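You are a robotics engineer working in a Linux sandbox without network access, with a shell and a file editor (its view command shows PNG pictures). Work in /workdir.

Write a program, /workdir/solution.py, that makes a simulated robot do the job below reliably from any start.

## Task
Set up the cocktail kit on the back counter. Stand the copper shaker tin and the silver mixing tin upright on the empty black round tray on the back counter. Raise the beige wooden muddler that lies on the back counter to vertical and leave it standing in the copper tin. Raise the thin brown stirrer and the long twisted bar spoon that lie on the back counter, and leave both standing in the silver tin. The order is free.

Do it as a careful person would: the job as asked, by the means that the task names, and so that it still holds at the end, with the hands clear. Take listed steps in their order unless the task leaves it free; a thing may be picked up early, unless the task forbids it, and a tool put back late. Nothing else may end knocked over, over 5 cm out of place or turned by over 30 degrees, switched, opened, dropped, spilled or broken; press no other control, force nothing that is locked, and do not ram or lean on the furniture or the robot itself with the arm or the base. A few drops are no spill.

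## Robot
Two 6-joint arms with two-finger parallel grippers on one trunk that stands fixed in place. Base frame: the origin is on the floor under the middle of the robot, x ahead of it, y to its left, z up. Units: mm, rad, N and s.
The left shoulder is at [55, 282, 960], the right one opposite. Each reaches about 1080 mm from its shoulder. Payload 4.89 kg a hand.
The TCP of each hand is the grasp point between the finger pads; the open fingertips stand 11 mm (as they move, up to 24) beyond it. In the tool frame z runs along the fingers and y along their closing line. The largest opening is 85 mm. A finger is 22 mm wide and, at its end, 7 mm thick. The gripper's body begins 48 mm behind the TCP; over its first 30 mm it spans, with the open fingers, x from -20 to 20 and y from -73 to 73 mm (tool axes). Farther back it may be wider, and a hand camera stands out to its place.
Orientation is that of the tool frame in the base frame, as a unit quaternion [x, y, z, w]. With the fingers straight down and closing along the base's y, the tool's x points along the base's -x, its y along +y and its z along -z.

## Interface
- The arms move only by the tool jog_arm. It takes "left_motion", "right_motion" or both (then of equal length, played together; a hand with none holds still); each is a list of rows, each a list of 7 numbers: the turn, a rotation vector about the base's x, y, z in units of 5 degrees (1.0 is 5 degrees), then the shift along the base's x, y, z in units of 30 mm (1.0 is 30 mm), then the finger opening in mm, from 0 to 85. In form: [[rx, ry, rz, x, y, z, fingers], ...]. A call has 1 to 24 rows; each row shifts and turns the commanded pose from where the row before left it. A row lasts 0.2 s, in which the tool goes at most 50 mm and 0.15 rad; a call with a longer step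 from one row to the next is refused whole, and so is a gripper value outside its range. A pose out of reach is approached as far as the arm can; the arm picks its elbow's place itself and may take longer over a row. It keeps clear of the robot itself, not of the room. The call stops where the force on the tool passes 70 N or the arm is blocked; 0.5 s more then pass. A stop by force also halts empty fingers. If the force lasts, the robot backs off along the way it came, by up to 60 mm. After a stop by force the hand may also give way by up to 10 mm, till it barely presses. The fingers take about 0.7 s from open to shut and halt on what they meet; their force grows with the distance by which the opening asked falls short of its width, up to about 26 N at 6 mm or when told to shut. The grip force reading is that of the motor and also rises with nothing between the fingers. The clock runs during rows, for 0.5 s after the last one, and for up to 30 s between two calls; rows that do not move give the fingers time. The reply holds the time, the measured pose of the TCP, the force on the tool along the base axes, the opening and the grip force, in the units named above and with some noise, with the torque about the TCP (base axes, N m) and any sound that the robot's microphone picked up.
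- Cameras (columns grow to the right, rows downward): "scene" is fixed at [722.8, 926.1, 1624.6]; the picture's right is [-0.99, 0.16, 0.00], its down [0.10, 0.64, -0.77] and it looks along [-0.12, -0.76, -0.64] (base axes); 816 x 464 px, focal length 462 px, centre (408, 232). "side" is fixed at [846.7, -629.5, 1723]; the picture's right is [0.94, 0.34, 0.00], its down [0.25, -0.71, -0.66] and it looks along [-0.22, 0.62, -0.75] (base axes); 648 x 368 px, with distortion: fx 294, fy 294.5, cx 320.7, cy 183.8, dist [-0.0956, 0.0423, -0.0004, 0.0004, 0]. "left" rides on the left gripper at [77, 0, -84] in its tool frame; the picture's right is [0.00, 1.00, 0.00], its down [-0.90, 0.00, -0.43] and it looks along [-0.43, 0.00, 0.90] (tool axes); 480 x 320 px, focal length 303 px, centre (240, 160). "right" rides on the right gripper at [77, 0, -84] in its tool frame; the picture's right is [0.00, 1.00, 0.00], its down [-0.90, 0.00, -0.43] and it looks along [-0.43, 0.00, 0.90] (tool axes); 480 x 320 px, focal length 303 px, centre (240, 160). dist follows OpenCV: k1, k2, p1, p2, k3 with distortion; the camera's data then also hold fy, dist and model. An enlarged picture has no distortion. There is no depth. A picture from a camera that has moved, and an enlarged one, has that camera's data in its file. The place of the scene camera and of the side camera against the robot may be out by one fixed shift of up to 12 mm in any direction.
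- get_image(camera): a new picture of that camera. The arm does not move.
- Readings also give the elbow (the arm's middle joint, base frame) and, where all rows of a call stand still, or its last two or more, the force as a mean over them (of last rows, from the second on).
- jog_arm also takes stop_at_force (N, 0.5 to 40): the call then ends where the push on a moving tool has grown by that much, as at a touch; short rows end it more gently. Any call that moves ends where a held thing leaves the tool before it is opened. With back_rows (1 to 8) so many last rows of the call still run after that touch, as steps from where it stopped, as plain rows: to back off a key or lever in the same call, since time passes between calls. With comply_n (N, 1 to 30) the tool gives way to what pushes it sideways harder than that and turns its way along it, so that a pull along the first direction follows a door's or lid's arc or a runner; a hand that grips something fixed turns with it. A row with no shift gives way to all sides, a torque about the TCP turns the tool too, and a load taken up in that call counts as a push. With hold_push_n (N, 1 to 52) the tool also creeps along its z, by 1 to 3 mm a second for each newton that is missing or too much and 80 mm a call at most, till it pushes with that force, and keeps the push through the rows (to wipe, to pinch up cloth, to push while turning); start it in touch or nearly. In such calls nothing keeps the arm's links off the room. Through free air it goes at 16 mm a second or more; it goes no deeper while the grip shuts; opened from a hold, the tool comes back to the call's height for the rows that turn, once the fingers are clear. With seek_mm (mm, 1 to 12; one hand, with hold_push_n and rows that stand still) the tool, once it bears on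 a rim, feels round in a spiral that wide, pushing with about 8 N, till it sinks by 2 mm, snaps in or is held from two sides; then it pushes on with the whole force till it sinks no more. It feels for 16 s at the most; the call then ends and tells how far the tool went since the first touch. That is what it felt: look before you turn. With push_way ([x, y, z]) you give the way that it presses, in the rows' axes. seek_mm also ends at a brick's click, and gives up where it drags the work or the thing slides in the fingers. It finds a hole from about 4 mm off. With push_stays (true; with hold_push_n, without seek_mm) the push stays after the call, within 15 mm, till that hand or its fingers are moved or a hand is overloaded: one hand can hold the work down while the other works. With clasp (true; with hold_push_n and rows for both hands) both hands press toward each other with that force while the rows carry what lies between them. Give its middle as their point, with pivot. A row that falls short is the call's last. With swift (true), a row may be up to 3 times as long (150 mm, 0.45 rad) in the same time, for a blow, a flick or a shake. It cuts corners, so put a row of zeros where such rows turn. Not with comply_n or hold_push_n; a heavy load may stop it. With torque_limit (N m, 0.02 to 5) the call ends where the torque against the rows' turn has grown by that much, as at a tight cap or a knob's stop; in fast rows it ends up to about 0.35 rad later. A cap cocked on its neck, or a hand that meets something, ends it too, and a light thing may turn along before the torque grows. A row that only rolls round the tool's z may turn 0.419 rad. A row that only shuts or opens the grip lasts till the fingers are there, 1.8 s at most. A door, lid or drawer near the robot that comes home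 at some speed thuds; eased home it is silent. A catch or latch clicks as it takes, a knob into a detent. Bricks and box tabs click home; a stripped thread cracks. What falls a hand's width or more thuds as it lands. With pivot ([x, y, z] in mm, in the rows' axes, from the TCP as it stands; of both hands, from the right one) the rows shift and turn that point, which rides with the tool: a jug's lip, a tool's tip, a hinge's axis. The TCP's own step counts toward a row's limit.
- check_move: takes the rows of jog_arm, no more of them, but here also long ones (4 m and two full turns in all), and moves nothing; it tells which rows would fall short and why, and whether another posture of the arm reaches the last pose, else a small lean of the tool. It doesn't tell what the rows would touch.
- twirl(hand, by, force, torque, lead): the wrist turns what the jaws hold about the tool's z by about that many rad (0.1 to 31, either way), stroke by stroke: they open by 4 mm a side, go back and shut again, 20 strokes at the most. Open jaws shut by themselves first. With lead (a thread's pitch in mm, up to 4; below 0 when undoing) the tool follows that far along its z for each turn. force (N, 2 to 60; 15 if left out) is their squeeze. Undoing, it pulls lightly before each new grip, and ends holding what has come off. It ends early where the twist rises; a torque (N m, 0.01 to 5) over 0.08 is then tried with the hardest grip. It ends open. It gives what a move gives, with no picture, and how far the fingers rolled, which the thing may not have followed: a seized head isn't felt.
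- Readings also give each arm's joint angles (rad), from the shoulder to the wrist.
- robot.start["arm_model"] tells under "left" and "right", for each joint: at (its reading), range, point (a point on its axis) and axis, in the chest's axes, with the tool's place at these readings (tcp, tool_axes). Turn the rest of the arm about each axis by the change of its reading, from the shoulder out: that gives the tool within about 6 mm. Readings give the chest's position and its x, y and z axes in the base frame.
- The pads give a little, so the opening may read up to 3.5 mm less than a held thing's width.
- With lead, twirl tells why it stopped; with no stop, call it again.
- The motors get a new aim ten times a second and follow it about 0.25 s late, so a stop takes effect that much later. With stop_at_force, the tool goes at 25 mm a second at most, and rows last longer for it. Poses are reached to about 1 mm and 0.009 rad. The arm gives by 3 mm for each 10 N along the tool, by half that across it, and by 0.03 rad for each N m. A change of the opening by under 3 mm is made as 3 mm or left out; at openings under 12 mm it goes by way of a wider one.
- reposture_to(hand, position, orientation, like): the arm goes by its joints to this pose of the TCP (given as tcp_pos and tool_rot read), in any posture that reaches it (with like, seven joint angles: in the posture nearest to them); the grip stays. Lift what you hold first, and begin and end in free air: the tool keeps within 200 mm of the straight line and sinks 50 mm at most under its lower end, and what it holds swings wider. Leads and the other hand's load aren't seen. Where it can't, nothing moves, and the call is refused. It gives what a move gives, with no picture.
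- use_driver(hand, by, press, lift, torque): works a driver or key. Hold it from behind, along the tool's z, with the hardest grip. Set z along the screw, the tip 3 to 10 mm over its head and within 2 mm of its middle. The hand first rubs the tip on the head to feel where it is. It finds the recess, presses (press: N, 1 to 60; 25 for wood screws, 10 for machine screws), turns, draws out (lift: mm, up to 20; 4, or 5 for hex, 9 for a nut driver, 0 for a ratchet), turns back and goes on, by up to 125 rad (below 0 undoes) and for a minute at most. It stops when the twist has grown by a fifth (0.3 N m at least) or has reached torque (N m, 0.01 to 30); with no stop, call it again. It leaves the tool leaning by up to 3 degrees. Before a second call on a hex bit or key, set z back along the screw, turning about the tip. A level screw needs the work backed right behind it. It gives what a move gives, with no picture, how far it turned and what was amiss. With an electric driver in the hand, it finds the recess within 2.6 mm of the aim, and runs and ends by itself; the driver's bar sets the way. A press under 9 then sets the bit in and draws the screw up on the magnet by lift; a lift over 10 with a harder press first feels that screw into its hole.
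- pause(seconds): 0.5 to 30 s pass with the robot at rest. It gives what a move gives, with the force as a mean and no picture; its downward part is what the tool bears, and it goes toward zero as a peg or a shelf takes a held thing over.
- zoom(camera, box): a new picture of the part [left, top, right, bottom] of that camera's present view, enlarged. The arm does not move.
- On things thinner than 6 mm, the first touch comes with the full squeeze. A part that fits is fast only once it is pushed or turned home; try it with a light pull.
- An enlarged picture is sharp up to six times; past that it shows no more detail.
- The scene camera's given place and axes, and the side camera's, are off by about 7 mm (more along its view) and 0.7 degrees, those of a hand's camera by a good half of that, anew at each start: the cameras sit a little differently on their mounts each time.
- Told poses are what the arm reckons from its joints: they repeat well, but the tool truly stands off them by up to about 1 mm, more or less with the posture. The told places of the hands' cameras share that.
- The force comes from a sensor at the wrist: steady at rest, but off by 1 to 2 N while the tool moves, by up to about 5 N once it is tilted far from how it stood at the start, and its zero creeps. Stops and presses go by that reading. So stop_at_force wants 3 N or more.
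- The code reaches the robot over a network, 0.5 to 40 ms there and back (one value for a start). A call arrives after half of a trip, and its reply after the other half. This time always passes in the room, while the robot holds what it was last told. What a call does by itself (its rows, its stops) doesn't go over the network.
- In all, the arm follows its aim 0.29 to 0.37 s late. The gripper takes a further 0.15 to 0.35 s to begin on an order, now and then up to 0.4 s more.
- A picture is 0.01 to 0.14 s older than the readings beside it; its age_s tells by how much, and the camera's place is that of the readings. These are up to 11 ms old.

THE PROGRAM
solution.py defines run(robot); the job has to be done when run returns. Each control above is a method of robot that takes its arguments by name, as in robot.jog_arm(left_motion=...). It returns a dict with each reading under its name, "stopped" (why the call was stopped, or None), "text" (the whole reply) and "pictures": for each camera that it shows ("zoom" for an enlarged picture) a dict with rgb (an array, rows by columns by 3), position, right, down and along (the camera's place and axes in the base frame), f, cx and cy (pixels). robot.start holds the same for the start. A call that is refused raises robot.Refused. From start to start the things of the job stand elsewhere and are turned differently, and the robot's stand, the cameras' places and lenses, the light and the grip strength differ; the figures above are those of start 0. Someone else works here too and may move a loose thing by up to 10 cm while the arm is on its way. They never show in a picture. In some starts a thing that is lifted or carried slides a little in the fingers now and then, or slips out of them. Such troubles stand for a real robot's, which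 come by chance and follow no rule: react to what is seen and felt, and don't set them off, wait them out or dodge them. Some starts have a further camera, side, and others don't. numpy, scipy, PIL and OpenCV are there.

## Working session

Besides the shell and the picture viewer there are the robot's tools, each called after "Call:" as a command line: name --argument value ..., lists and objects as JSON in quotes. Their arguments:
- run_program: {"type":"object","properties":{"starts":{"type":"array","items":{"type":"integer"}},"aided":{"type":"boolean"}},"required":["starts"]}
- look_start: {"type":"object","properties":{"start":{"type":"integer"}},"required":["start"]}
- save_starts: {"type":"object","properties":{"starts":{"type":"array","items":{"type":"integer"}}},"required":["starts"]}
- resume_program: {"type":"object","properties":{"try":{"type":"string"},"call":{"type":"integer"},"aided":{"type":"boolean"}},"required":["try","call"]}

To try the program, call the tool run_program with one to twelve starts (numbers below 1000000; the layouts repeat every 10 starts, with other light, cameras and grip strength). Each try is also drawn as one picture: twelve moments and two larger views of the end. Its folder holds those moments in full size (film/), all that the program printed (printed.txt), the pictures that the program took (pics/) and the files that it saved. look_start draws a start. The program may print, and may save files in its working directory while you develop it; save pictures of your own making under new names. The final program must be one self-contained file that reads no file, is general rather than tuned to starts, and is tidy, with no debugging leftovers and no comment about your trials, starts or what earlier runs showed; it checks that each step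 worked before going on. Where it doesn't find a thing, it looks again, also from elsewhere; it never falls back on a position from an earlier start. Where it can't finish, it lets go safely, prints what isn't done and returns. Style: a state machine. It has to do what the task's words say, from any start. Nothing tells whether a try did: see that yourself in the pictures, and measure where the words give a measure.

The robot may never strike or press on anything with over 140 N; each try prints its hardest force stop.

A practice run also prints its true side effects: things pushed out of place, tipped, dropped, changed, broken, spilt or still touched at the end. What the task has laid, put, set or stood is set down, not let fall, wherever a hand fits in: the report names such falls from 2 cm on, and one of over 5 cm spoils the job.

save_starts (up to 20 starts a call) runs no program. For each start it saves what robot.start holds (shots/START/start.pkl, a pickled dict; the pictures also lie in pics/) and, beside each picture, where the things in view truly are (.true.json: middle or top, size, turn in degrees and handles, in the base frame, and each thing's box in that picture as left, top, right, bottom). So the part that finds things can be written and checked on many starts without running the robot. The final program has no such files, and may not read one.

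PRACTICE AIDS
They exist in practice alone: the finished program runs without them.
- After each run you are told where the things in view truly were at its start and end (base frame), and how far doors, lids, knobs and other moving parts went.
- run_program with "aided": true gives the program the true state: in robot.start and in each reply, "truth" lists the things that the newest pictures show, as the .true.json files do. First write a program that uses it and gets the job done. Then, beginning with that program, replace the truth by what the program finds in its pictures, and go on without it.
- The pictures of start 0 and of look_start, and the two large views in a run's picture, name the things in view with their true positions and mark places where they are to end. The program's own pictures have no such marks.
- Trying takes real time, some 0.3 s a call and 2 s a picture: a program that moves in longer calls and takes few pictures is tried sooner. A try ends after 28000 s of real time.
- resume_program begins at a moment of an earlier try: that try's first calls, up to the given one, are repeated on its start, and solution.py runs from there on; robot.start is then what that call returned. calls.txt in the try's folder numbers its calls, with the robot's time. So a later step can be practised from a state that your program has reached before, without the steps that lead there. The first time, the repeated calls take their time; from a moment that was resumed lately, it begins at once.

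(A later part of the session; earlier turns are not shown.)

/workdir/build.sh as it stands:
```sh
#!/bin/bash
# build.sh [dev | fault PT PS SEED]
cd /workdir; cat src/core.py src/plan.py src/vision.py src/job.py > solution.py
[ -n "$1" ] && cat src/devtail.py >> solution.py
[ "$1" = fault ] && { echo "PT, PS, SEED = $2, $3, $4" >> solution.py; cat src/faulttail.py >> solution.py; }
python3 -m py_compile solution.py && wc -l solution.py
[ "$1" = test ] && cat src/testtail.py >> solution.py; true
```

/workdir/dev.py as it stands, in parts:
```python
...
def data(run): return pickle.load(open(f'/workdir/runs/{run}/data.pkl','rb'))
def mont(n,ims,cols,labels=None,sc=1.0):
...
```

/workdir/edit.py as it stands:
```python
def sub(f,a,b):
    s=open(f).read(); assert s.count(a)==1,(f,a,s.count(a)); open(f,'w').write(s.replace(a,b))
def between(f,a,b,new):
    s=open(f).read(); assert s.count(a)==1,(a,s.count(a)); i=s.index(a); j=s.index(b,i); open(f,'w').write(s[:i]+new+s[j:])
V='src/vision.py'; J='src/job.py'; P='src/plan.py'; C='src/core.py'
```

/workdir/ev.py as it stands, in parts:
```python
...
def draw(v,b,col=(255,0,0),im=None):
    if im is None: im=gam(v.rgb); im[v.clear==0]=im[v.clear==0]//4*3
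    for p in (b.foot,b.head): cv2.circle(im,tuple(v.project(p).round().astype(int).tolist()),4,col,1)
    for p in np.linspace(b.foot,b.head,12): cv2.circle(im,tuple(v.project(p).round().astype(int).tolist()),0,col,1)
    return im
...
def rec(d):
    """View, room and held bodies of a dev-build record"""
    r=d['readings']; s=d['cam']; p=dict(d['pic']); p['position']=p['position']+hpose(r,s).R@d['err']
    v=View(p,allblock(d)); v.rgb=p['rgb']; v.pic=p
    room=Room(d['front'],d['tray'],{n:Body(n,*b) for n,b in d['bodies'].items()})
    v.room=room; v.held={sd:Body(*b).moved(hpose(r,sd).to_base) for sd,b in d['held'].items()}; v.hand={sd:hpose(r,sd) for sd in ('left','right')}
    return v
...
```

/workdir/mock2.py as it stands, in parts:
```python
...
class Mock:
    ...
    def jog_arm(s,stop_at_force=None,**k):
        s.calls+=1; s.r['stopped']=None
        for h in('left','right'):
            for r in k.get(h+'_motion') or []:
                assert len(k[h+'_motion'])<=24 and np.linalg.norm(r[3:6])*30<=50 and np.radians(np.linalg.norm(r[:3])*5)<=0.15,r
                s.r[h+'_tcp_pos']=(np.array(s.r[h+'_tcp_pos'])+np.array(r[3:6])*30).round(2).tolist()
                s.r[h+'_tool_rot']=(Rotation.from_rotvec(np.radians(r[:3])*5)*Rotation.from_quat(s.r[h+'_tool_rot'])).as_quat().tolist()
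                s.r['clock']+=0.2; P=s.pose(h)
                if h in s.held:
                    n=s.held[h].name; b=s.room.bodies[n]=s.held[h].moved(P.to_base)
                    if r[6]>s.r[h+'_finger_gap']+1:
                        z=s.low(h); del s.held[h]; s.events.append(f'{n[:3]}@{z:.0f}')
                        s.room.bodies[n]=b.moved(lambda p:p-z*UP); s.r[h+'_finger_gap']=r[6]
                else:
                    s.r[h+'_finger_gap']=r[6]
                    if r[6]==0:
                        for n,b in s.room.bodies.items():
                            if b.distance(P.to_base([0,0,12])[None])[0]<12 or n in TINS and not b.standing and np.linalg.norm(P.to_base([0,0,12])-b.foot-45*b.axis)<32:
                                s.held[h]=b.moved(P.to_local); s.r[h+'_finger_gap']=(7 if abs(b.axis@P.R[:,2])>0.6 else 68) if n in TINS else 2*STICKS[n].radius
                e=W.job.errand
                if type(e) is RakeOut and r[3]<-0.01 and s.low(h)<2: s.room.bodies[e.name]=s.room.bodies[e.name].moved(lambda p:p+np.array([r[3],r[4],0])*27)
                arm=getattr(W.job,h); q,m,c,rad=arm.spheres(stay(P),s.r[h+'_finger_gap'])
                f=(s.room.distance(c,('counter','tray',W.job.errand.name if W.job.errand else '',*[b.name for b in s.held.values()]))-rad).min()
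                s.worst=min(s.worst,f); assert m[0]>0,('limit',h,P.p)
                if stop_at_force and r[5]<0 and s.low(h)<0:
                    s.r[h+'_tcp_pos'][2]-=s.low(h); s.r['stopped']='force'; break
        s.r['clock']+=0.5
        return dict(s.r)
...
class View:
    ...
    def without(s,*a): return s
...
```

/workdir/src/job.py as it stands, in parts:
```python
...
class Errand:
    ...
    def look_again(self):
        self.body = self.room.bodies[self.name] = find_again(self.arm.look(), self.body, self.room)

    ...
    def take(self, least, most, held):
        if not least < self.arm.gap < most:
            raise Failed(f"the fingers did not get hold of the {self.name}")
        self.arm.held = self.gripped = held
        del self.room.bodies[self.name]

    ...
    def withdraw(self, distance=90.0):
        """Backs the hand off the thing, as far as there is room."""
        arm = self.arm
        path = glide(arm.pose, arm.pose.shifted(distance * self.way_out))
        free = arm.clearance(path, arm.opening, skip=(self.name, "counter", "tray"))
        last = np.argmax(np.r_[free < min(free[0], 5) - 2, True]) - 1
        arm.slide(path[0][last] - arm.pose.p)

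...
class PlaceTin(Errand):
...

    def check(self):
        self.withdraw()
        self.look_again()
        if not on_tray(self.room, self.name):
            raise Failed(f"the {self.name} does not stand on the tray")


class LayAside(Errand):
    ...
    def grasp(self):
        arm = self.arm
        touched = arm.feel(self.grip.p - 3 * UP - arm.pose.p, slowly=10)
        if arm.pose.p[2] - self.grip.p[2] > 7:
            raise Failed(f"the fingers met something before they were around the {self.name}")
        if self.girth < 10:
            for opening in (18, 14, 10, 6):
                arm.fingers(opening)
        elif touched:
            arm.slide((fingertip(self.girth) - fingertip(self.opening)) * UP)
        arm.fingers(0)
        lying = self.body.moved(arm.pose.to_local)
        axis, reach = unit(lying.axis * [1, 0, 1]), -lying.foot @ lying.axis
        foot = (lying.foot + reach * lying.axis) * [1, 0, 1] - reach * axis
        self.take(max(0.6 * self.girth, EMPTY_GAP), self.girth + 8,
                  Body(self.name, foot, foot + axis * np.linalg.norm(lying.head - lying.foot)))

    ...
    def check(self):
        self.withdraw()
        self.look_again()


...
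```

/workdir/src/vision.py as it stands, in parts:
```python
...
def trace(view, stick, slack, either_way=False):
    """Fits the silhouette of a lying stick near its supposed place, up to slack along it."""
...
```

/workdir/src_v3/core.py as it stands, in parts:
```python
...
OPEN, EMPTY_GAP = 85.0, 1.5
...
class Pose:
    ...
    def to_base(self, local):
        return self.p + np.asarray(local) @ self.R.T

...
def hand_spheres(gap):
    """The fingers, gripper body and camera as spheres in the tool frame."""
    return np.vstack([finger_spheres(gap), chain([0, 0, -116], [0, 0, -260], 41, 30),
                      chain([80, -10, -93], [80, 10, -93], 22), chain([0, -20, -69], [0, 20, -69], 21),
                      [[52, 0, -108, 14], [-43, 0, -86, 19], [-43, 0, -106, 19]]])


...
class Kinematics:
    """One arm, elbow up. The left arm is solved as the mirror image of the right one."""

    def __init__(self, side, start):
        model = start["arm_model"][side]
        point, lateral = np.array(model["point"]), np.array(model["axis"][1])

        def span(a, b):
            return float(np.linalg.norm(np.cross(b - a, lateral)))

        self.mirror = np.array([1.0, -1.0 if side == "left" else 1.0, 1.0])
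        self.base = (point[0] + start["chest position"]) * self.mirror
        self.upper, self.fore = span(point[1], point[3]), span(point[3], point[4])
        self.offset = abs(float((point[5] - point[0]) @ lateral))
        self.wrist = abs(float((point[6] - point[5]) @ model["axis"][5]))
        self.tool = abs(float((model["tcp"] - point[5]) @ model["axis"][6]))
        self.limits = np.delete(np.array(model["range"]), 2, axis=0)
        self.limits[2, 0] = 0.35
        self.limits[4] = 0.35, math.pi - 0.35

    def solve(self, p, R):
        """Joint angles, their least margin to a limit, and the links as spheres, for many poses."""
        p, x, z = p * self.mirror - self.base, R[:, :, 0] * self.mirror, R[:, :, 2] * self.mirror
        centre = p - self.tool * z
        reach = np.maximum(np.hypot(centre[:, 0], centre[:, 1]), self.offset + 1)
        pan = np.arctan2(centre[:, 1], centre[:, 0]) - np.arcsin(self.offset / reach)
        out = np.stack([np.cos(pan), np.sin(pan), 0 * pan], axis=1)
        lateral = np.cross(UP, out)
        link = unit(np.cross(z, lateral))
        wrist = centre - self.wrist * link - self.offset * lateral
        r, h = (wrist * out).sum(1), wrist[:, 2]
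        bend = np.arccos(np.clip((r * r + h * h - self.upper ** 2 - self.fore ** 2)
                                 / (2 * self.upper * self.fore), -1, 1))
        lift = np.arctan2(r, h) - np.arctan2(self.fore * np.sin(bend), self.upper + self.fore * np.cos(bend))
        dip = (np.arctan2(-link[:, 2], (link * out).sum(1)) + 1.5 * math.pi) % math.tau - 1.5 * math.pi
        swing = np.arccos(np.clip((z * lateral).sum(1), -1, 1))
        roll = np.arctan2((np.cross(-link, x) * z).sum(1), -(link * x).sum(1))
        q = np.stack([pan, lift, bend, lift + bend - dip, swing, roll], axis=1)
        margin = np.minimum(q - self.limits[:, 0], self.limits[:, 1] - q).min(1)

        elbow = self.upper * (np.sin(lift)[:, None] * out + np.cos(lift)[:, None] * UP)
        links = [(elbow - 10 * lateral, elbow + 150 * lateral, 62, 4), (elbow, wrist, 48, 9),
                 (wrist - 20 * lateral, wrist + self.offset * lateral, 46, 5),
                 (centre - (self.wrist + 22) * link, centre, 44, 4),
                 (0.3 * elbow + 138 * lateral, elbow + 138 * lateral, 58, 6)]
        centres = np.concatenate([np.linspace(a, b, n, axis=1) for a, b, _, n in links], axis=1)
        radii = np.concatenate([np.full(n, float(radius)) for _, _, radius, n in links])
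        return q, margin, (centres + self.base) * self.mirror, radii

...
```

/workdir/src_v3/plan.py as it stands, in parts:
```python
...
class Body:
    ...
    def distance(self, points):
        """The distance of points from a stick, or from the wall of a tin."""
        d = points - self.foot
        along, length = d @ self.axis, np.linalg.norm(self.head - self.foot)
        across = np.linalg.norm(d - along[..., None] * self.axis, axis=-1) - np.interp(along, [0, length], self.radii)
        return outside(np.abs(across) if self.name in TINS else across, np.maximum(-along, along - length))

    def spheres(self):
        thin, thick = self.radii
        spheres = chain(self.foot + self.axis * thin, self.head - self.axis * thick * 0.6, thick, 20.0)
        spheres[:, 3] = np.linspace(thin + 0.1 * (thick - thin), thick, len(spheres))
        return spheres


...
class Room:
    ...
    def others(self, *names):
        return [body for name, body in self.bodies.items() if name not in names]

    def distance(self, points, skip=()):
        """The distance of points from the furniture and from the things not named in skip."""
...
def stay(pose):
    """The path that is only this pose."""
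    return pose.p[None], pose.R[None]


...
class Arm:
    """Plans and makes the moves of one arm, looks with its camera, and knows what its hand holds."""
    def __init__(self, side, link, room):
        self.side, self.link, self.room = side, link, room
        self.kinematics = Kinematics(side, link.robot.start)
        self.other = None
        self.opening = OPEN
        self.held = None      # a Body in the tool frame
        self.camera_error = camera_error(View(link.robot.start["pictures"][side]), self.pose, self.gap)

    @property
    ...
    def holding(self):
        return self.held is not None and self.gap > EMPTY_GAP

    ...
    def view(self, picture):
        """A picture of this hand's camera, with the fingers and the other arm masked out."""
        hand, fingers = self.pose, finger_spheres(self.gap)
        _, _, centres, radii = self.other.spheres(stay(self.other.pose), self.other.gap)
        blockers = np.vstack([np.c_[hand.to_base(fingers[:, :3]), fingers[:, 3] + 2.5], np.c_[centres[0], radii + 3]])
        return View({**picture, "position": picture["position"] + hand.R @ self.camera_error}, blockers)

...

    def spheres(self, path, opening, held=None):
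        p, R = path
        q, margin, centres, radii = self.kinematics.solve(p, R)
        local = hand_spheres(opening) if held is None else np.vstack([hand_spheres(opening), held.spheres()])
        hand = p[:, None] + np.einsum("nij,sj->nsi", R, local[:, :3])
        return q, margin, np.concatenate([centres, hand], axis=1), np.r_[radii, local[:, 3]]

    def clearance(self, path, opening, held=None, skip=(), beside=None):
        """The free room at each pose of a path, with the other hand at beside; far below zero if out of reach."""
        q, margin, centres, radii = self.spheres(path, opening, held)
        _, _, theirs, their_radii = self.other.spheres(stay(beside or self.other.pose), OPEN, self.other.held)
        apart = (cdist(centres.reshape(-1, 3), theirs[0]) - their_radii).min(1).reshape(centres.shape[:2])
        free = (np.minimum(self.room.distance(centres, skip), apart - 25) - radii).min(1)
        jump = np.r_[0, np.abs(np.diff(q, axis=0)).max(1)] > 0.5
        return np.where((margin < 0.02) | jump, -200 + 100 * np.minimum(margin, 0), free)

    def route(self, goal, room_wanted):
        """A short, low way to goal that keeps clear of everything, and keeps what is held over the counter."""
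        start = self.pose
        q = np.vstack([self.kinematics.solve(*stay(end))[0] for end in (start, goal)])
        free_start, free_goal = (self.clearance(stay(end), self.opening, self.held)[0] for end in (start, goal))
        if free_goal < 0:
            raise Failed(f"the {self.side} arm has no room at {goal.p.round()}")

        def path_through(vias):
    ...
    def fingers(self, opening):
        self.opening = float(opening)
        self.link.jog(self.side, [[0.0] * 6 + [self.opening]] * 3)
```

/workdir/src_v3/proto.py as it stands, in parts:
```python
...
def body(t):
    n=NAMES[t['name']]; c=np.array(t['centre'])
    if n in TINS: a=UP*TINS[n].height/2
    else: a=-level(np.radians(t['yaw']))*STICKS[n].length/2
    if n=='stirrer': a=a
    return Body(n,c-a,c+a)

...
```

```bash
cd /workdir && python3 - <<'E'
from edit import *
sub(C,"self.limits[4] = 0.35, math.pi - 0.35","self.limits[4] = 0.55, math.pi - 0.6")
sub(C,'''        links = [(elbow - 10 * lateral, elbow + 150 * lateral, 62, 4), (elbow, wrist, 48, 9),
''','''        links = [(elbow, wrist, 48, self.FOREARM), (elbow - 10 * lateral, elbow + 150 * lateral, 62, 4),
''')
sub(C,'''    """One arm, elbow up. The left arm is solved as the mirror image of the right one."""
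''','''    """One arm, elbow up. The left arm is solved as the mirror image of the right one."""

    FOREARM = 9    # so many of the links' spheres, the first ones, are the forearm
''')
between(P,'''    def spheres(self, path, opening, held=None):''','''    def route(self''','''    def spheres(self, path, opening, held=None):
        """The spheres of the links, then those of the hand and of what it holds, at each pose of a path."""
        p, R = path
        _, _, links, radii = self.kinematics.solve(p, R)
        local = hand_spheres(opening) if held is None else np.vstack([hand_spheres(opening), held.spheres()])
        hand = p[:, None] + np.einsum("nij,sj->nsi", R, local[:, :3])
        return np.concatenate([links, hand], axis=1), np.r_[radii, local[:, 3]]

    def clearance(self, path, opening, held=None, skip=(), beside=None):
        """The free room at each pose of a path, with the other hand at beside; below zero past a joint's limit."""
        q, margin, _, link_radii = self.kinematics.solve(*path)
        centres, radii = self.spheres(path, opening, held)
        (theirs,), their_radii = self.other.spheres(stay(beside or self.other.pose), OPEN, self.other.held)
        apart = (cdist(centres.reshape(-1, 3), theirs) - their_radii).min(1).reshape(centres.shape[:2])
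        hand, forearm = centres[:, len(link_radii):, None], centres[:, None, :Kinematics.FOREARM]
        folded = np.linalg.norm(hand - forearm, axis=-1).min(2) - link_radii[0] - radii[len(link_radii):]
        jump = np.r_[0, np.abs(np.diff(q, axis=0)).max(1)] > 0.5
        return np.min([(np.minimum(self.room.distance(centres, skip), apart - 25) - radii).min(1),
                       2 * (folded.min(1) - 22), 1000 * (margin - 0.01 - jump * math.pi)], axis=0)

''')
sub(P,'''        _, _, centres, radii = self.other.spheres(stay(self.other.pose), self.other.gap)
        blockers = np.vstack([np.c_[hand.to_base(fingers[:, :3]), fingers[:, 3] + 2.5], np.c_[centres[0], radii + 3]])''',
'''        (centres,), radii = self.other.spheres(stay(self.other.pose), self.other.gap)
        blockers = np.vstack([np.c_[hand.to_base(fingers[:, :3]), fingers[:, 3] + 2.5], np.c_[centres, radii + 3]])''')
sub('mock2.py',"q,m,c,rad=arm.spheres(stay(P),s.r[h+'_finger_gap'])","c,rad=arm.spheres(stay(P),s.r[h+'_finger_gap']); m=arm.kinematics.solve(*stay(P))[1]")
E
python3 mock2.py 0 1 2 3 4 5 6 7 8 9 | grep -v "set up"; (timeout 500 python3 fuzz.py fallen 0 25 > v/fz1.txt 2>&1 &) ; timeout 500 python3 fuzz.py fallen 25 50 > v/fz2.txt 2>&1; sleep 10; cat v/fz1.txt v/fz2.txt | cut -c1-250
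```

```text
   start 0: clock 191 calls 87 pics 30 worst 3 real 9 cop@0 sil@0 sti@1 mud@0 bar@-0
   start 1: clock 196 calls 87 pics 30 worst 3 real 8 cop@0 sil@-0 sti@1 mud@-0 bar@0
   start 2: clock 191 calls 87 pics 30 worst 3 real 8 cop@0 sil@0 sti@1 mud@-0 bar@0
   start 3: clock 189 calls 87 pics 31 worst 3 real 9 cop@0 sil@0 sti@10 mud@-0 bar@0
   start 4: clock 195 calls 89 pics 30 worst 3 real 6 cop@0 sil@0 sti@1 mud@0 bar@0
   start 5: clock 193 calls 88 pics 31 worst 3 real 9 cop@0 sil@0 sti@1 mud@3 bar@-0
   start 6: clock 187 calls 86 pics 30 worst 3 real 7 cop@0 sil@0 sti@8 mud@0 bar@-0
   start 7: clock 191 calls 87 pics 31 worst 3 real 7 cop@0 sil@0 sti@10 mud@0 bar@0
   start 8: clock 196 calls 90 pics 31 worst 2 real 7 cop@0 sil@0 sti@1 mud@-0 bar@-0
   start 9: clock 190 calls 88 pics 31 worst 3 real 8 cop@-0 sil@-0 sti@1 mud@-0 bar@0
6 cop depth 122 y 92 fromtray [-43. 362.] yaw 0.77 | CARRY: there is no room to lay the copper tin down 2 The cocktail kit is set up. worst 3 cop@0 cop@0 sil@0 sti@8 mud@0 bar@0
fallen failed 0 of 25
28 sil depth 278 y 0 fromtray [113. 270.] yaw -1.35 |  1 Not done: silver tin, stirrer, bar spoon. worst 4 mud@-0
34 cop depth 186 y -321 fromtray [ 56. -48.] yaw -2.17 | CARRY: there is no room to lay the copper tin down 2 The cocktail kit is set up. worst 3 cop@0 cop@0 cop@0 sil@0 sti@1 mud@0 bar@0
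42 cop depth 179 y -217 fromtray [ 36. -20.] yaw -1.09 |  1 Not done: copper tin, muddler. worst 3 cop@0 cop@0 cop@0 cop@0 cop@0 cop@0 cop@0
fallen failed 2 of 25
```

```bash
cd /workdir && grep -A14 "== CARRY ('LayAside', 'silver" runs/014_start21/log.txt | cut -c1-210 | head -24;  grep -B8 -A3 "FAILED the fingers met" runs/014_start22/log.txt | cut -c1-150; grep -B12 "FAILED the stirrer is not seen" runs/014_start21/log.txt | cut -c1-130;  grep -B9 "FAILED the bar spoon is not seen" runs/014_start23/log.txt | cut -c1-130
```

```text
== CARRY ('LayAside', 'silver tin', 'left')
  229.1 l 5  [648.4, -92.4, 972.9] F [0.5, 0.1, 0.6] gap 64.4 stopped in row 5 (left hand): the held thing left the tool; the commanded pose is now the   
FAILED the left arm did not get to [648. -92. 974.]: stopped in row 5 (left hand): the held thing left the tool; the commanded pose is now the measured one
== RECOVER ('LayAside', 'silver tin', 'left')
  233.4 l 18  [648.8, -84.7, 990.1] F [1.8, -0.8, 30.7] gap 38.5   
  237.7 l 18  [647.9, -78.2, 996.3] F [4.0, -7.7, 40.6] gap 0.0   
  239.1 l 9  [644.8, -74.7, 1015.3] F [0.1, 0.0, 0.3] gap 0.3 stopped in row 5 (left hand): the held thing left the tool; the commanded pose is now the   
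== SURVEY None
  243.3 l 18  [478.6, 460.0, 1239.5] F [-0.5, -0.4, 0.4] gap 85.0   
  pic 33 left
  pic 34 right
  246.1 l 10  [477.1, 169.7, 1239.8] F [0.0, 0.0, 0.4] gap 85.0   
  pic 35 left
  248.8 l 10  [478.5, 460.4, 1240.0] F [-0.1, 0.0, 0.1] gap 85.0   
  251.3 r 9  [477.3, -19.7, 1239.9] F [0.6, -0.7, 0.6] gap 85.0   
--
== CARRY ('LayAside', 'silver tin', 'left')
  285.9 l 5  [670.4, -94.1, 971.8] F [0.1, -0.7, -2.1] gap 74.5   
  289.4 l 14  [657.7, -41.1, 973.1] F [-0.2, -0.7, -1.5] gap 74.5   
== SET_DOWN ('LayAside', 'silver tin', 'left')
  291.4 l 5 feel [656.7, -41.7, 938.1] F [0.3, -0.3, -0.7] gap 74.5   
  294.3 l 15 feel [658.0, -42.0, 928.7] F [-0.1, 0.0, -0.8] gap 74.5 stopped in row 12 (left hand): the force on the tool changed by as much as was asked; the   
  296.0 l 3  [658.0, -42.0, 928.7] F [0.0, -0.2, 0.9] gap 85.0   
== CHECK ('LayAside', 'silver tin', 'left')
      find_fallen_tin 0.26/1.0 cop [797, 26, 930]->[635, 74, 945] 1.0s
      find_again cop [797, 26, 930]->[635, 74, 945]
  180.2 l 1  [749.7, 40.0, 1020.4] F [0.2, -0.5, -0.9] gap 85.2   
  pic 23 left
      find_fallen_tin 0.26/1.0 cop [797, 26, 930]->[636, 76, 944] 1.1s
      find_again cop [797, 26, 930]->[636, 76, 944]
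== GRASP ('LayAside', 'copper tin', 'left')
  184.8 l 11 feel [749.6, 40.0, 946.0] F [0.4, -0.1, -0.3] gap 85.2 stopped in row 11 (left hand): the force on the tool changed by as much as was ask
FAILED the fingers met something before they were around the copper tin
== RECOVER ('LayAside', 'copper tin', 'left')
  187.3 l 9  [749.4, 39.8, 1036.9] F [0.5, -0.5, -0.4] gap 85.2   
== SURVEY None
  pic 13 left
      find_again sti [728, 404, 902]->[711, 233, 902]
== GRASP ('RakeOut', 'stirrer', 'left')
  94.6 l 4 feel [728.3, 317.9, 929.2] F [-0.6, 0.0, 2.4] gap 60.5   
  97.0 l 10 feel [727.6, 318.0, 922.3] F [0.2, 0.0, 2.9] gap 60.5 stopped in row 9 (left hand): the force on the tool changed by a
== CARRY ('RakeOut', 'stirrer', 'left')
  100.3 l 13  [652.1, 324.5, 922.8] F [0.7, 0.1, 3.9] gap 60.5   
== SET_DOWN ('RakeOut', 'stirrer', 'left')
  101.2 l 1  [659.5, 324.1, 927.1] F [-0.1, 0.1, 1.7] gap 60.5   
== CHECK ('RakeOut', 'stirrer', 'left')
  103.6 l 9  [659.3, 324.0, 1017.4] F [-0.8, -0.3, 1.7] gap 60.5   
  pic 14 left
FAILED the stirrer is not seen where it should be
  49.9 l 9  [744.0, 487.6, 1015.5] F [-0.3, 0.3, -0.6] gap 49.9   
  pic 8 left
      find_again mud [763, 401, 912]->[716, 601, 912]
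== APPROACH ('Far', 'bar spoon', 'left')
  51.9 l 6  [641.6, 386.8, 1012.9] F [0.4, -0.4, 0.1] gap 84.7   
  pic 9 left
      find_again bar [643, 250, 903]->[643, 540, 903]
  53.7 l 2  [643.1, 385.0, 964.5] F [-0.2, -0.1, 0.3] gap 27.9   
  pic 10 left
FAILED the bar spoon is not seen where it should be
```

```bash
cd /workdir && python3 - <<'E'
from edit import *
sub(P,'''        self.held = None      # a Body in the tool frame
''','''        self.held = None              # a Body in the tool frame
        self.least_gap = EMPTY_GAP    # below this the fingers have lost it
''')
sub(P,"self.held is not None and self.gap > EMPTY_GAP","self.held is not None and self.gap > self.least_gap")
sub(J,"        self.arm.held = self.gripped = held\n","        self.arm.held, self.arm.least_gap, self.gripped = held, least, held\n")
sub(J,"self.take(max(0.6 * self.girth, EMPTY_GAP), self.girth + 8,","self.take(max(self.girth - 8, EMPTY_GAP), self.girth + 8,")
E
cat > t20.py <<'E'
from ev import *
ims=[];lab=[]
for s,i in ((21,14),(23,10),(23,None)):
    D=data(f'014_start{s}')
    if i is None: i=[k for k,d in enumerate(D) if d['state']=='CHECK' and d['cur']=='stirrer'][0]
    v=rec(D[i]); n=D[i]['cur']; b=v.room.bodies[n]
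    v2=v.without(v.room.others(n),v.room.front); r=trace(v2,b,30)
    im=draw(v2,b,col=(255,0,0)); draw(v,r.body,(0,255,0),im); ims.append(im); lab.append(f'{s} {r.score:.2f} {r.seen:.2f} d {np.linalg.norm(r.body.middle-b.middle):.1f}')
mont('a',ims,3,lab)
E
python3 t20.py; grep -h -A1 "GRASP ('StandStick', 'muddler\|CARRY ('StandStick', 'muddler" runs/0{08,10,12}_*/log.txt | grep -o "gap [0-9.]*" | sort | uniq -c | sort -k3 -n | awk '{printf "%s ",$3}'
```

```text
22.3 22.4 22.5 22.6 49.9 50.0 50.1 50.3 50.4 50.5 
```

View /workdir/v/a.png

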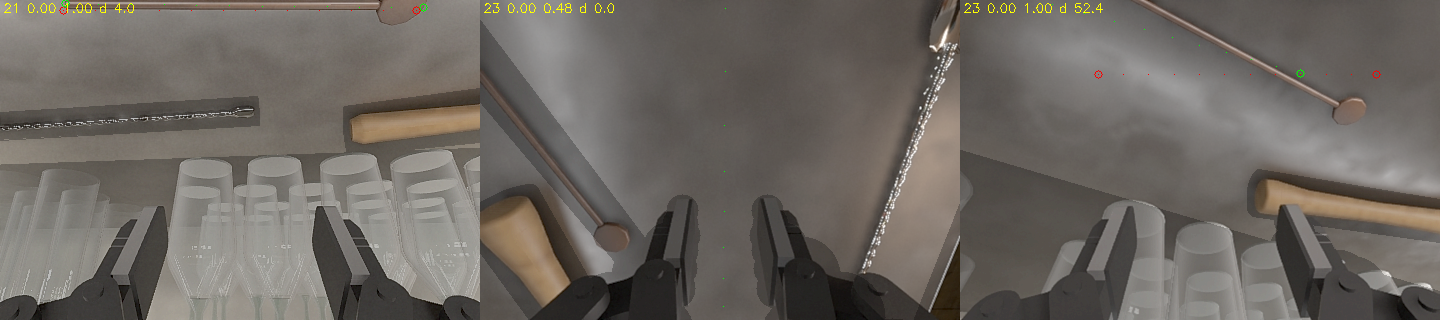

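```bash
cd /workdir && python3 - <<'E'
from edit import *
sub(J,'''    def check(self):
        self.withdraw()
        self.look_again()


class RakeOut''','''    def check(self):
        self.withdraw(self.last_look + 15)
        self.look_again()


class RakeOut''')
E
./build.sh dev; python3 mock2.py 3
```

```text
1703 solution.py
The cocktail kit is set up.
   start 3: clock 189 calls 87 pics 31 worst 3 real 7 cop@0 sil@0 sti@10 mud@-0 bar@0
```

Call:
run_program --starts '[45,46,47,48,49,50,51,52,53,54,55,56]'

```text
start 45: the program ran to its end; ended at 502 s after 173 calls; force stops 0; side effects: bar tray was pushed out of place; picture: runs/016_start45/film.png
truly, at the start (base frame, mm): copper shaker tin middle [589.0, 55.0, 985.0], turned -156.0 degrees; medium round tray middle [715.0, -220.0, 913.0], turned -90.0 degrees; mixing tin middle [731.0, 114.0, 975.0], turned -37.0 degrees; muddler middle [623.0, 236.0, 913.0], turned -6.0 degrees; drink stirrer middle [778.0, 302.0, 902.0], turned 84.0 degrees; bar spoon middle [685.0, 434.0, 904.0], turned -178.0 degrees
truly, at the end (base frame, mm): copper shaker tin middle [651.0, -345.0, 990.0], turned -163.0 degrees; medium round tray middle [704.0, -303.0, 913.0], turned -99.0 degrees; mixing tin middle [740.0, -205.0, 987.0], turned 100.0 degrees; muddler middle [653.0, -340.0, 1012.0], turned -97.0 degrees; drink stirrer middle [778.0, 302.0, 902.0], turned 84.0 degrees; bar spoon middle [685.0, 434.0, 904.0], turned -178.0 degrees; water glass middle [716.0, -534.0, 1053.0], turned -129.0 degrees; water glass middle [657.0, -584.0, 1053.0], turned -93.0 degrees
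SET_DOWN: the silver tin finds no footing
Left out: the silver tin finds no footing
CARRY: the muddler slipped out of the fingers
APPROACH: the muddler is not seen where it should be
Not done: silver tin, stirrer, bar spoon.

start 46: the program ran to its end; ended at 336 s after 160 calls; force stops 0; side effects: none; picture: runs/016_start46/film.png
truly, at the start (base frame, mm): copper shaker tin middle [616.0, -8.0, 985.0], turned 100.0 degrees; medium round tray middle [715.0, -270.0, 913.0], turned -90.0 degrees; mixing tin middle [762.0, -24.0, 975.0], turned -15.0 degrees; muddler middle [603.0, 158.0, 914.0], turned -120.0 degrees; drink stirrer middle [766.0, 161.0, 902.0], turned 154.0 degrees; bar spoon middle [694.0, 460.0, 904.0], turned 80.0 degrees
truly, at the end (base frame, mm): copper shaker tin middle [676.0, -326.0, 990.0], turned 101.0 degrees; medium round tray middle [722.0, -275.0, 913.0], turned -89.0 degrees; mixing tin middle [761.0, -219.0, 980.0], turned -10.0 degrees; muddler middle [674.0, -319.0, 1011.0], turned 147.0 degrees; drink stirrer middle [780.0, -222.0, 991.0], turned 159.0 degrees; bar spoon middle [788.0, -236.0, 1040.0], turned 155.0 degrees; water glass middle [716.0, -584.0, 1053.0], turned -129.0 degrees
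APPROACH: the silver tin has been moved
CARRY: the muddler slipped out of the fingers
CHECK: the left arm did not get to [ 546. -250. 1128.]: None
The cocktail kit is set up.

start 47: the program ran to its end; ended at 245 s after 118 calls; force stops 0; side effects: none; picture: runs/016_start47/film.png
truly, at the start (base frame, mm): copper shaker tin middle [598.0, -17.0, 985.0], turned -165.0 degrees; medium round tray middle [665.0, -270.0, 913.0], turned -90.0 degrees; mixing tin middle [753.0, 18.0, 975.0], turned -143.0 degrees; muddler middle [560.0, 244.0, 914.0], turned 73.0 degrees; drink stirrer middle [754.0, 214.0, 902.0], turned -92.0 degrees; bar spoon middle [660.0, 300.0, 904.0], turned -90.0 degrees
truly, at the end (base frame, mm): copper shaker tin middle [615.0, -324.0, 990.0], turned -166.0 degrees; medium round tray middle [665.0, -270.0, 913.0], turned -90.0 degrees; mixing tin middle [703.0, -220.0, 980.0], turned -144.0 degrees; muddler middle [616.0, -322.0, 1011.0], turned -33.0 degrees; drink stirrer middle [707.0, -230.0, 987.0], turned 158.0 degrees; bar spoon middle [733.0, -233.0, 1040.0], turned 147.0 degrees; water glass middle [666.0, -584.0, 1053.0], turned -129.0 degrees
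The cocktail kit is set up.

start 48: the program ran to its end; ended at 250 s after 125 calls; force stops 0; side effects: none; picture: runs/016_start48/film.png
truly, at the start (base frame, mm): copper shaker tin middle [638.0, 62.0, 985.0], turned -21.0 degrees; medium round tray middle [715.0, -270.0, 913.0], turned -90.0 degrees; mixing tin middle [808.0, -4.0, 975.0], turned -109.0 degrees; muddler middle [629.0, 212.0, 914.0], turned 143.0 degrees; drink stirrer middle [749.0, 329.0, 902.0], turned 4.0 degrees; bar spoon middle [677.0, 507.0, 904.0], turned -136.0 degrees
truly, at the end (base frame, mm): copper shaker tin middle [667.0, -321.0, 990.0], turned -21.0 degrees; medium round tray middle [715.0, -270.0, 913.0], turned -90.0 degrees; mixing tin middle [755.0, -216.0, 980.0], turned -109.0 degrees; muddler middle [667.0, -319.0, 1011.0], turned -33.0 degrees; drink stirrer middle [769.0, -227.0, 991.0], turned 154.0 degrees; bar spoon middle [786.0, -227.0, 1040.0], turned 148.0 degrees; water glass middle [716.0, -584.0, 1053.0], turned -129.0 degrees
The cocktail kit is set up.

start 49: the program ran to its end; ended at 253 s after 119 calls; force stops 0; side effects: none; picture: runs/016_start49/film.png
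truly, at the start (base frame, mm): copper shaker tin middle [615.0, -31.0, 985.0], turned 98.0 degrees; medium round tray middle [665.0, -270.0, 913.0], turned -90.0 degrees; mixing tin middle [747.0, 10.0, 975.0], turned -73.0 degrees; muddler middle [545.0, 355.0, 914.0], turned 69.0 degrees; drink stirrer middle [600.0, 150.0, 902.0], turned -162.0 degrees; bar spoon middle [659.0, 432.0, 904.0], turned -93.0 degrees
truly, at the end (base frame, mm): copper shaker tin middle [615.0, -321.0, 990.0], turned 101.0 degrees; medium round tray middle [665.0, -270.0, 913.0], turned -90.0 degrees; mixing tin middle [704.0, -217.0, 980.0], turned -70.0 degrees; muddler middle [617.0, -316.0, 1011.0], turned -33.0 degrees; drink stirrer middle [720.0, -230.0, 991.0], turned 139.0 degrees; bar spoon middle [733.0, -230.0, 1040.0], turned 150.0 degrees; water glass middle [666.0, -584.0, 1053.0], turned -129.0 degrees
The cocktail kit is set up.

start 50: the program ran to its end; ended at 259 s after 126 calls; force stops 0; side effects: none; picture: runs/016_start50/film.png
truly, at the start (base frame, mm): copper shaker tin middle [686.0, 96.0, 985.0], turned -62.0 degrees; medium round tray middle [724.0, -199.0, 913.0], turned 91.0 degrees; mixing tin middle [831.0, 54.0, 975.0], turned -70.0 degrees; muddler middle [704.0, 299.0, 914.0], turned 74.0 degrees; drink stirrer middle [853.0, 281.0, 902.0], turned 70.0 degrees; bar spoon middle [624.0, 421.0, 904.0], turned -96.0 degrees
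truly, at the end (base frame, mm): copper shaker tin middle [674.0, -249.0, 990.0], turned -64.0 degrees; medium round tray middle [724.0, -199.0, 913.0], turned 91.0 degrees; mixing tin middle [760.0, -145.0, 980.0], turned -80.0 degrees; muddler middle [673.0, -252.0, 1011.0], turned -33.0 degrees; drink stirrer middle [766.0, -162.0, 989.0], turned 141.0 degrees; bar spoon middle [791.0, -157.0, 1040.0], turned 152.0 degrees; water glass middle [766.0, -534.0, 1053.0], turned -129.0 degrees; water glass middle [707.0, -583.0, 1053.0], turned -93.0 degrees
The cocktail kit is set up.

start 51: the program ran to its end; ended at 566 s after 279 calls; force stops 0; side effects: none; picture: runs/016_start51/film.png
truly, at the start (base frame, mm): copper shaker tin middle [567.0, 70.0, 985.0], turned -124.0 degrees; medium round tray middle [636.0, -351.0, 913.0], turned 3.0 degrees; mixing tin middle [704.0, 16.0, 975.0], turned 77.0 degrees; muddler middle [581.0, 267.0, 914.0], turned -94.0 degrees; drink stirrer middle [721.0, 320.0, 902.0], turned 84.0 degrees; bar spoon middle [660.0, 250.0, 904.0], turned -90.0 degrees
truly, at the end (base frame, mm): copper shaker tin middle [588.0, -401.0, 990.0], turned -104.0 degrees; medium round tray middle [636.0, -351.0, 913.0], turned 3.0 degrees; mixing tin middle [680.0, -305.0, 980.0], turned 90.0 degrees; muddler middle [588.0, -403.0, 1012.0], turned -76.0 degrees; drink stirrer middle [690.0, -303.0, 987.0], turned 152.0 degrees; bar spoon middle [709.0, -321.0, 1040.0], turned 159.0 degrees
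APPROACH: the copper tin is not seen where it should be
CARRY: the silver tin has slid in the fingers
CARRY: the silver tin has slid in the fingers
CARRY: the silver tin has slid in the fingers
CARRY: the muddler slipped out of the fingers
APPROACH: the muddler is not seen where it should be
CARRY: the bar spoon slipped out of the fingers
CARRY: the bar spoon slipped out of the fingers
The cocktail kit is set up.

start 52: the program ran to its end; ended at 254 s after 122 calls; force stops 0; side effects: none; picture: runs/016_start52/film.png
truly, at the start (base frame, mm): copper shaker tin middle [631.0, 52.0, 985.0], turned 164.0 degrees; medium round tray middle [693.0, -197.0, 913.0], turned 94.0 degrees; mixing tin middle [811.0, 114.0, 975.0], turned 167.0 degrees; muddler middle [597.0, 396.0, 914.0], turned 94.0 degrees; drink stirrer middle [799.0, 312.0, 902.0], turned 81.0 degrees; bar spoon middle [710.0, 300.0, 904.0], turned -90.0 degrees
truly, at the end (base frame, mm): copper shaker tin middle [655.0, -244.0, 990.0], turned 169.0 degrees; medium round tray middle [693.0, -197.0, 913.0], turned 94.0 degrees; mixing tin middle [735.0, -144.0, 980.0], turned 149.0 degrees; muddler middle [655.0, -241.0, 1011.0], turned -33.0 degrees; drink stirrer middle [740.0, -151.0, 987.0], turned 155.0 degrees; bar spoon middle [766.0, -155.0, 1041.0], turned 148.0 degrees; water glass middle [716.0, -584.0, 1053.0], turned -129.0 degrees
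The cocktail kit is set up.

start 53: the program ran to its end; ended at 460 s after 224 calls; force stops 0; side effects: none; picture: runs/016_start53/film.png
truly, at the start (base frame, mm): copper shaker tin middle [598.0, 28.0, 985.0], turned -42.0 degrees; medium round tray middle [665.0, -270.0, 913.0], turned -90.0 degrees; mixing tin middle [762.0, 122.0, 975.0], turned 7.0 degrees; muddler middle [537.0, 236.0, 914.0], turned 106.0 degrees; drink stirrer middle [745.0, 360.0, 902.0], turned 116.0 degrees; bar spoon middle [643.0, 398.0, 904.0], turned -90.0 degrees
truly, at the end (base frame, mm): copper shaker tin middle [619.0, -318.0, 990.0], turned -38.0 degrees; medium round tray middle [665.0, -270.0, 913.0], turned -90.0 degrees; mixing tin middle [702.0, -215.0, 980.0], turned -7.0 degrees; muddler middle [616.0, -317.0, 1011.0], turned -33.0 degrees; drink stirrer middle [709.0, -227.0, 989.0], turned 145.0 degrees; bar spoon middle [713.0, -245.0, 1040.0], turned 107.0 degrees; water glass middle [666.0, -584.0, 1053.0], turned -129.0 degrees
APPROACH: the silver tin has been moved
CARRY: the stirrer slipped out of the fingers
Left out: the left arm did not get to [ 644.  100. 1197.]: stopped in row 1 (left hand): the held thing left the tool; the commanded pose is now the measured one
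CARRY: the stirrer slipped out of the fingers
CARRY: the bar spoon slipped out of the fingers
The cocktail kit is set up.

start 54: the program ran to its end; ended at 360 s after 175 calls; force stops 0; side effects: none; picture: runs/016_start54/film.png
truly, at the start (base frame, mm): copper shaker tin middle [626.0, 28.0, 985.0], turned -64.0 degrees; medium round tray middle [680.0, -273.0, 913.0], turned -3.0 degrees; mixing tin middle [772.0, 9.0, 975.0], turned -135.0 degrees; muddler middle [585.0, 434.0, 914.0], turned 108.0 degrees; drink stirrer middle [784.0, 352.0, 902.0], turned 64.0 degrees; bar spoon middle [690.0, 209.0, 904.0], turned 9.0 degrees
truly, at the end (base frame, mm): copper shaker tin middle [633.0, -325.0, 990.0], turned -66.0 degrees; medium round tray middle [680.0, -273.0, 913.0], turned -3.0 degrees; mixing tin middle [722.0, -220.0, 980.0], turned -134.0 degrees; muddler middle [634.0, -324.0, 1011.0], turned -33.0 degrees; drink stirrer middle [735.0, -234.0, 991.0], turned 141.0 degrees; bar spoon middle [748.0, -238.0, 1040.0], turned 140.0 degrees; water glass middle [716.0, -584.0, 1053.0], turned -129.0 degrees
CARRY: the stirrer slipped out of the fingers
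CARRY: the stirrer slipped out of the fingers
The cocktail kit is set up.

start 55: the program ran to its end; ended at 287 s after 142 calls; force stops 0; side effects: none; picture: runs/016_start55/film.png
truly, at the start (base frame, mm): copper shaker tin middle [589.0, 55.0, 985.0], turned -156.0 degrees; medium round tray middle [715.0, -220.0, 913.0], turned -90.0 degrees; mixing tin middle [731.0, 114.0, 975.0], turned -37.0 degrees; muddler middle [623.0, 236.0, 913.0], turned -6.0 degrees; drink stirrer middle [778.0, 302.0, 902.0], turned 84.0 degrees; bar spoon middle [685.0, 434.0, 904.0], turned -178.0 degrees
truly, at the end (base frame, mm): copper shaker tin middle [667.0, -272.0, 990.0], turned -141.0 degrees; medium round tray middle [715.0, -220.0, 913.0], turned -90.0 degrees; mixing tin middle [756.0, -168.0, 980.0], turned -29.0 degrees; muddler middle [666.0, -268.0, 1011.0], turned -33.0 degrees; drink stirrer middle [766.0, -165.0, 987.0], turned 147.0 degrees; bar spoon middle [756.0, -201.0, 1041.0], turned 91.0 degrees; water glass middle [716.0, -534.0, 1053.0], turned -129.0 degrees; water glass middle [657.0, -584.0, 1053.0], turned -93.0 degrees
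APPROACH: the copper tin has been moved
CHECK: the bar spoon is not seen in the silver tin
The cocktail kit is set up.

start 56: the program ran to its end; ended at 238 s after 119 calls; force stops 0; side effects: none; picture: runs/016_start56/film.png
truly, at the start (base frame, mm): copper shaker tin middle [616.0, -8.0, 985.0], turned 100.0 degrees; medium round tray middle [715.0, -270.0, 913.0], turned -90.0 degrees; mixing tin middle [762.0, -24.0, 975.0], turned -15.0 degrees; muddler middle [603.0, 158.0, 914.0], turned -120.0 degrees; drink stirrer middle [766.0, 161.0, 902.0], turned 154.0 degrees; bar spoon middle [694.0, 460.0, 904.0], turned 80.0 degrees
truly, at the end (base frame, mm): copper shaker tin middle [666.0, -319.0, 990.0], turned 100.0 degrees; medium round tray middle [715.0, -270.0, 913.0], turned -90.0 degrees; mixing tin middle [755.0, -214.0, 980.0], turned -14.0 degrees; muddler middle [664.0, -315.0, 1011.0], turned -33.0 degrees; drink stirrer middle [756.0, -225.0, 988.0], turned 140.0 degrees; bar spoon middle [780.0, -236.0, 1040.0], turned 131.0 degrees; water glass middle [716.0, -584.0, 1053.0], turned -129.0 degrees
The cocktail kit is set up.
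```

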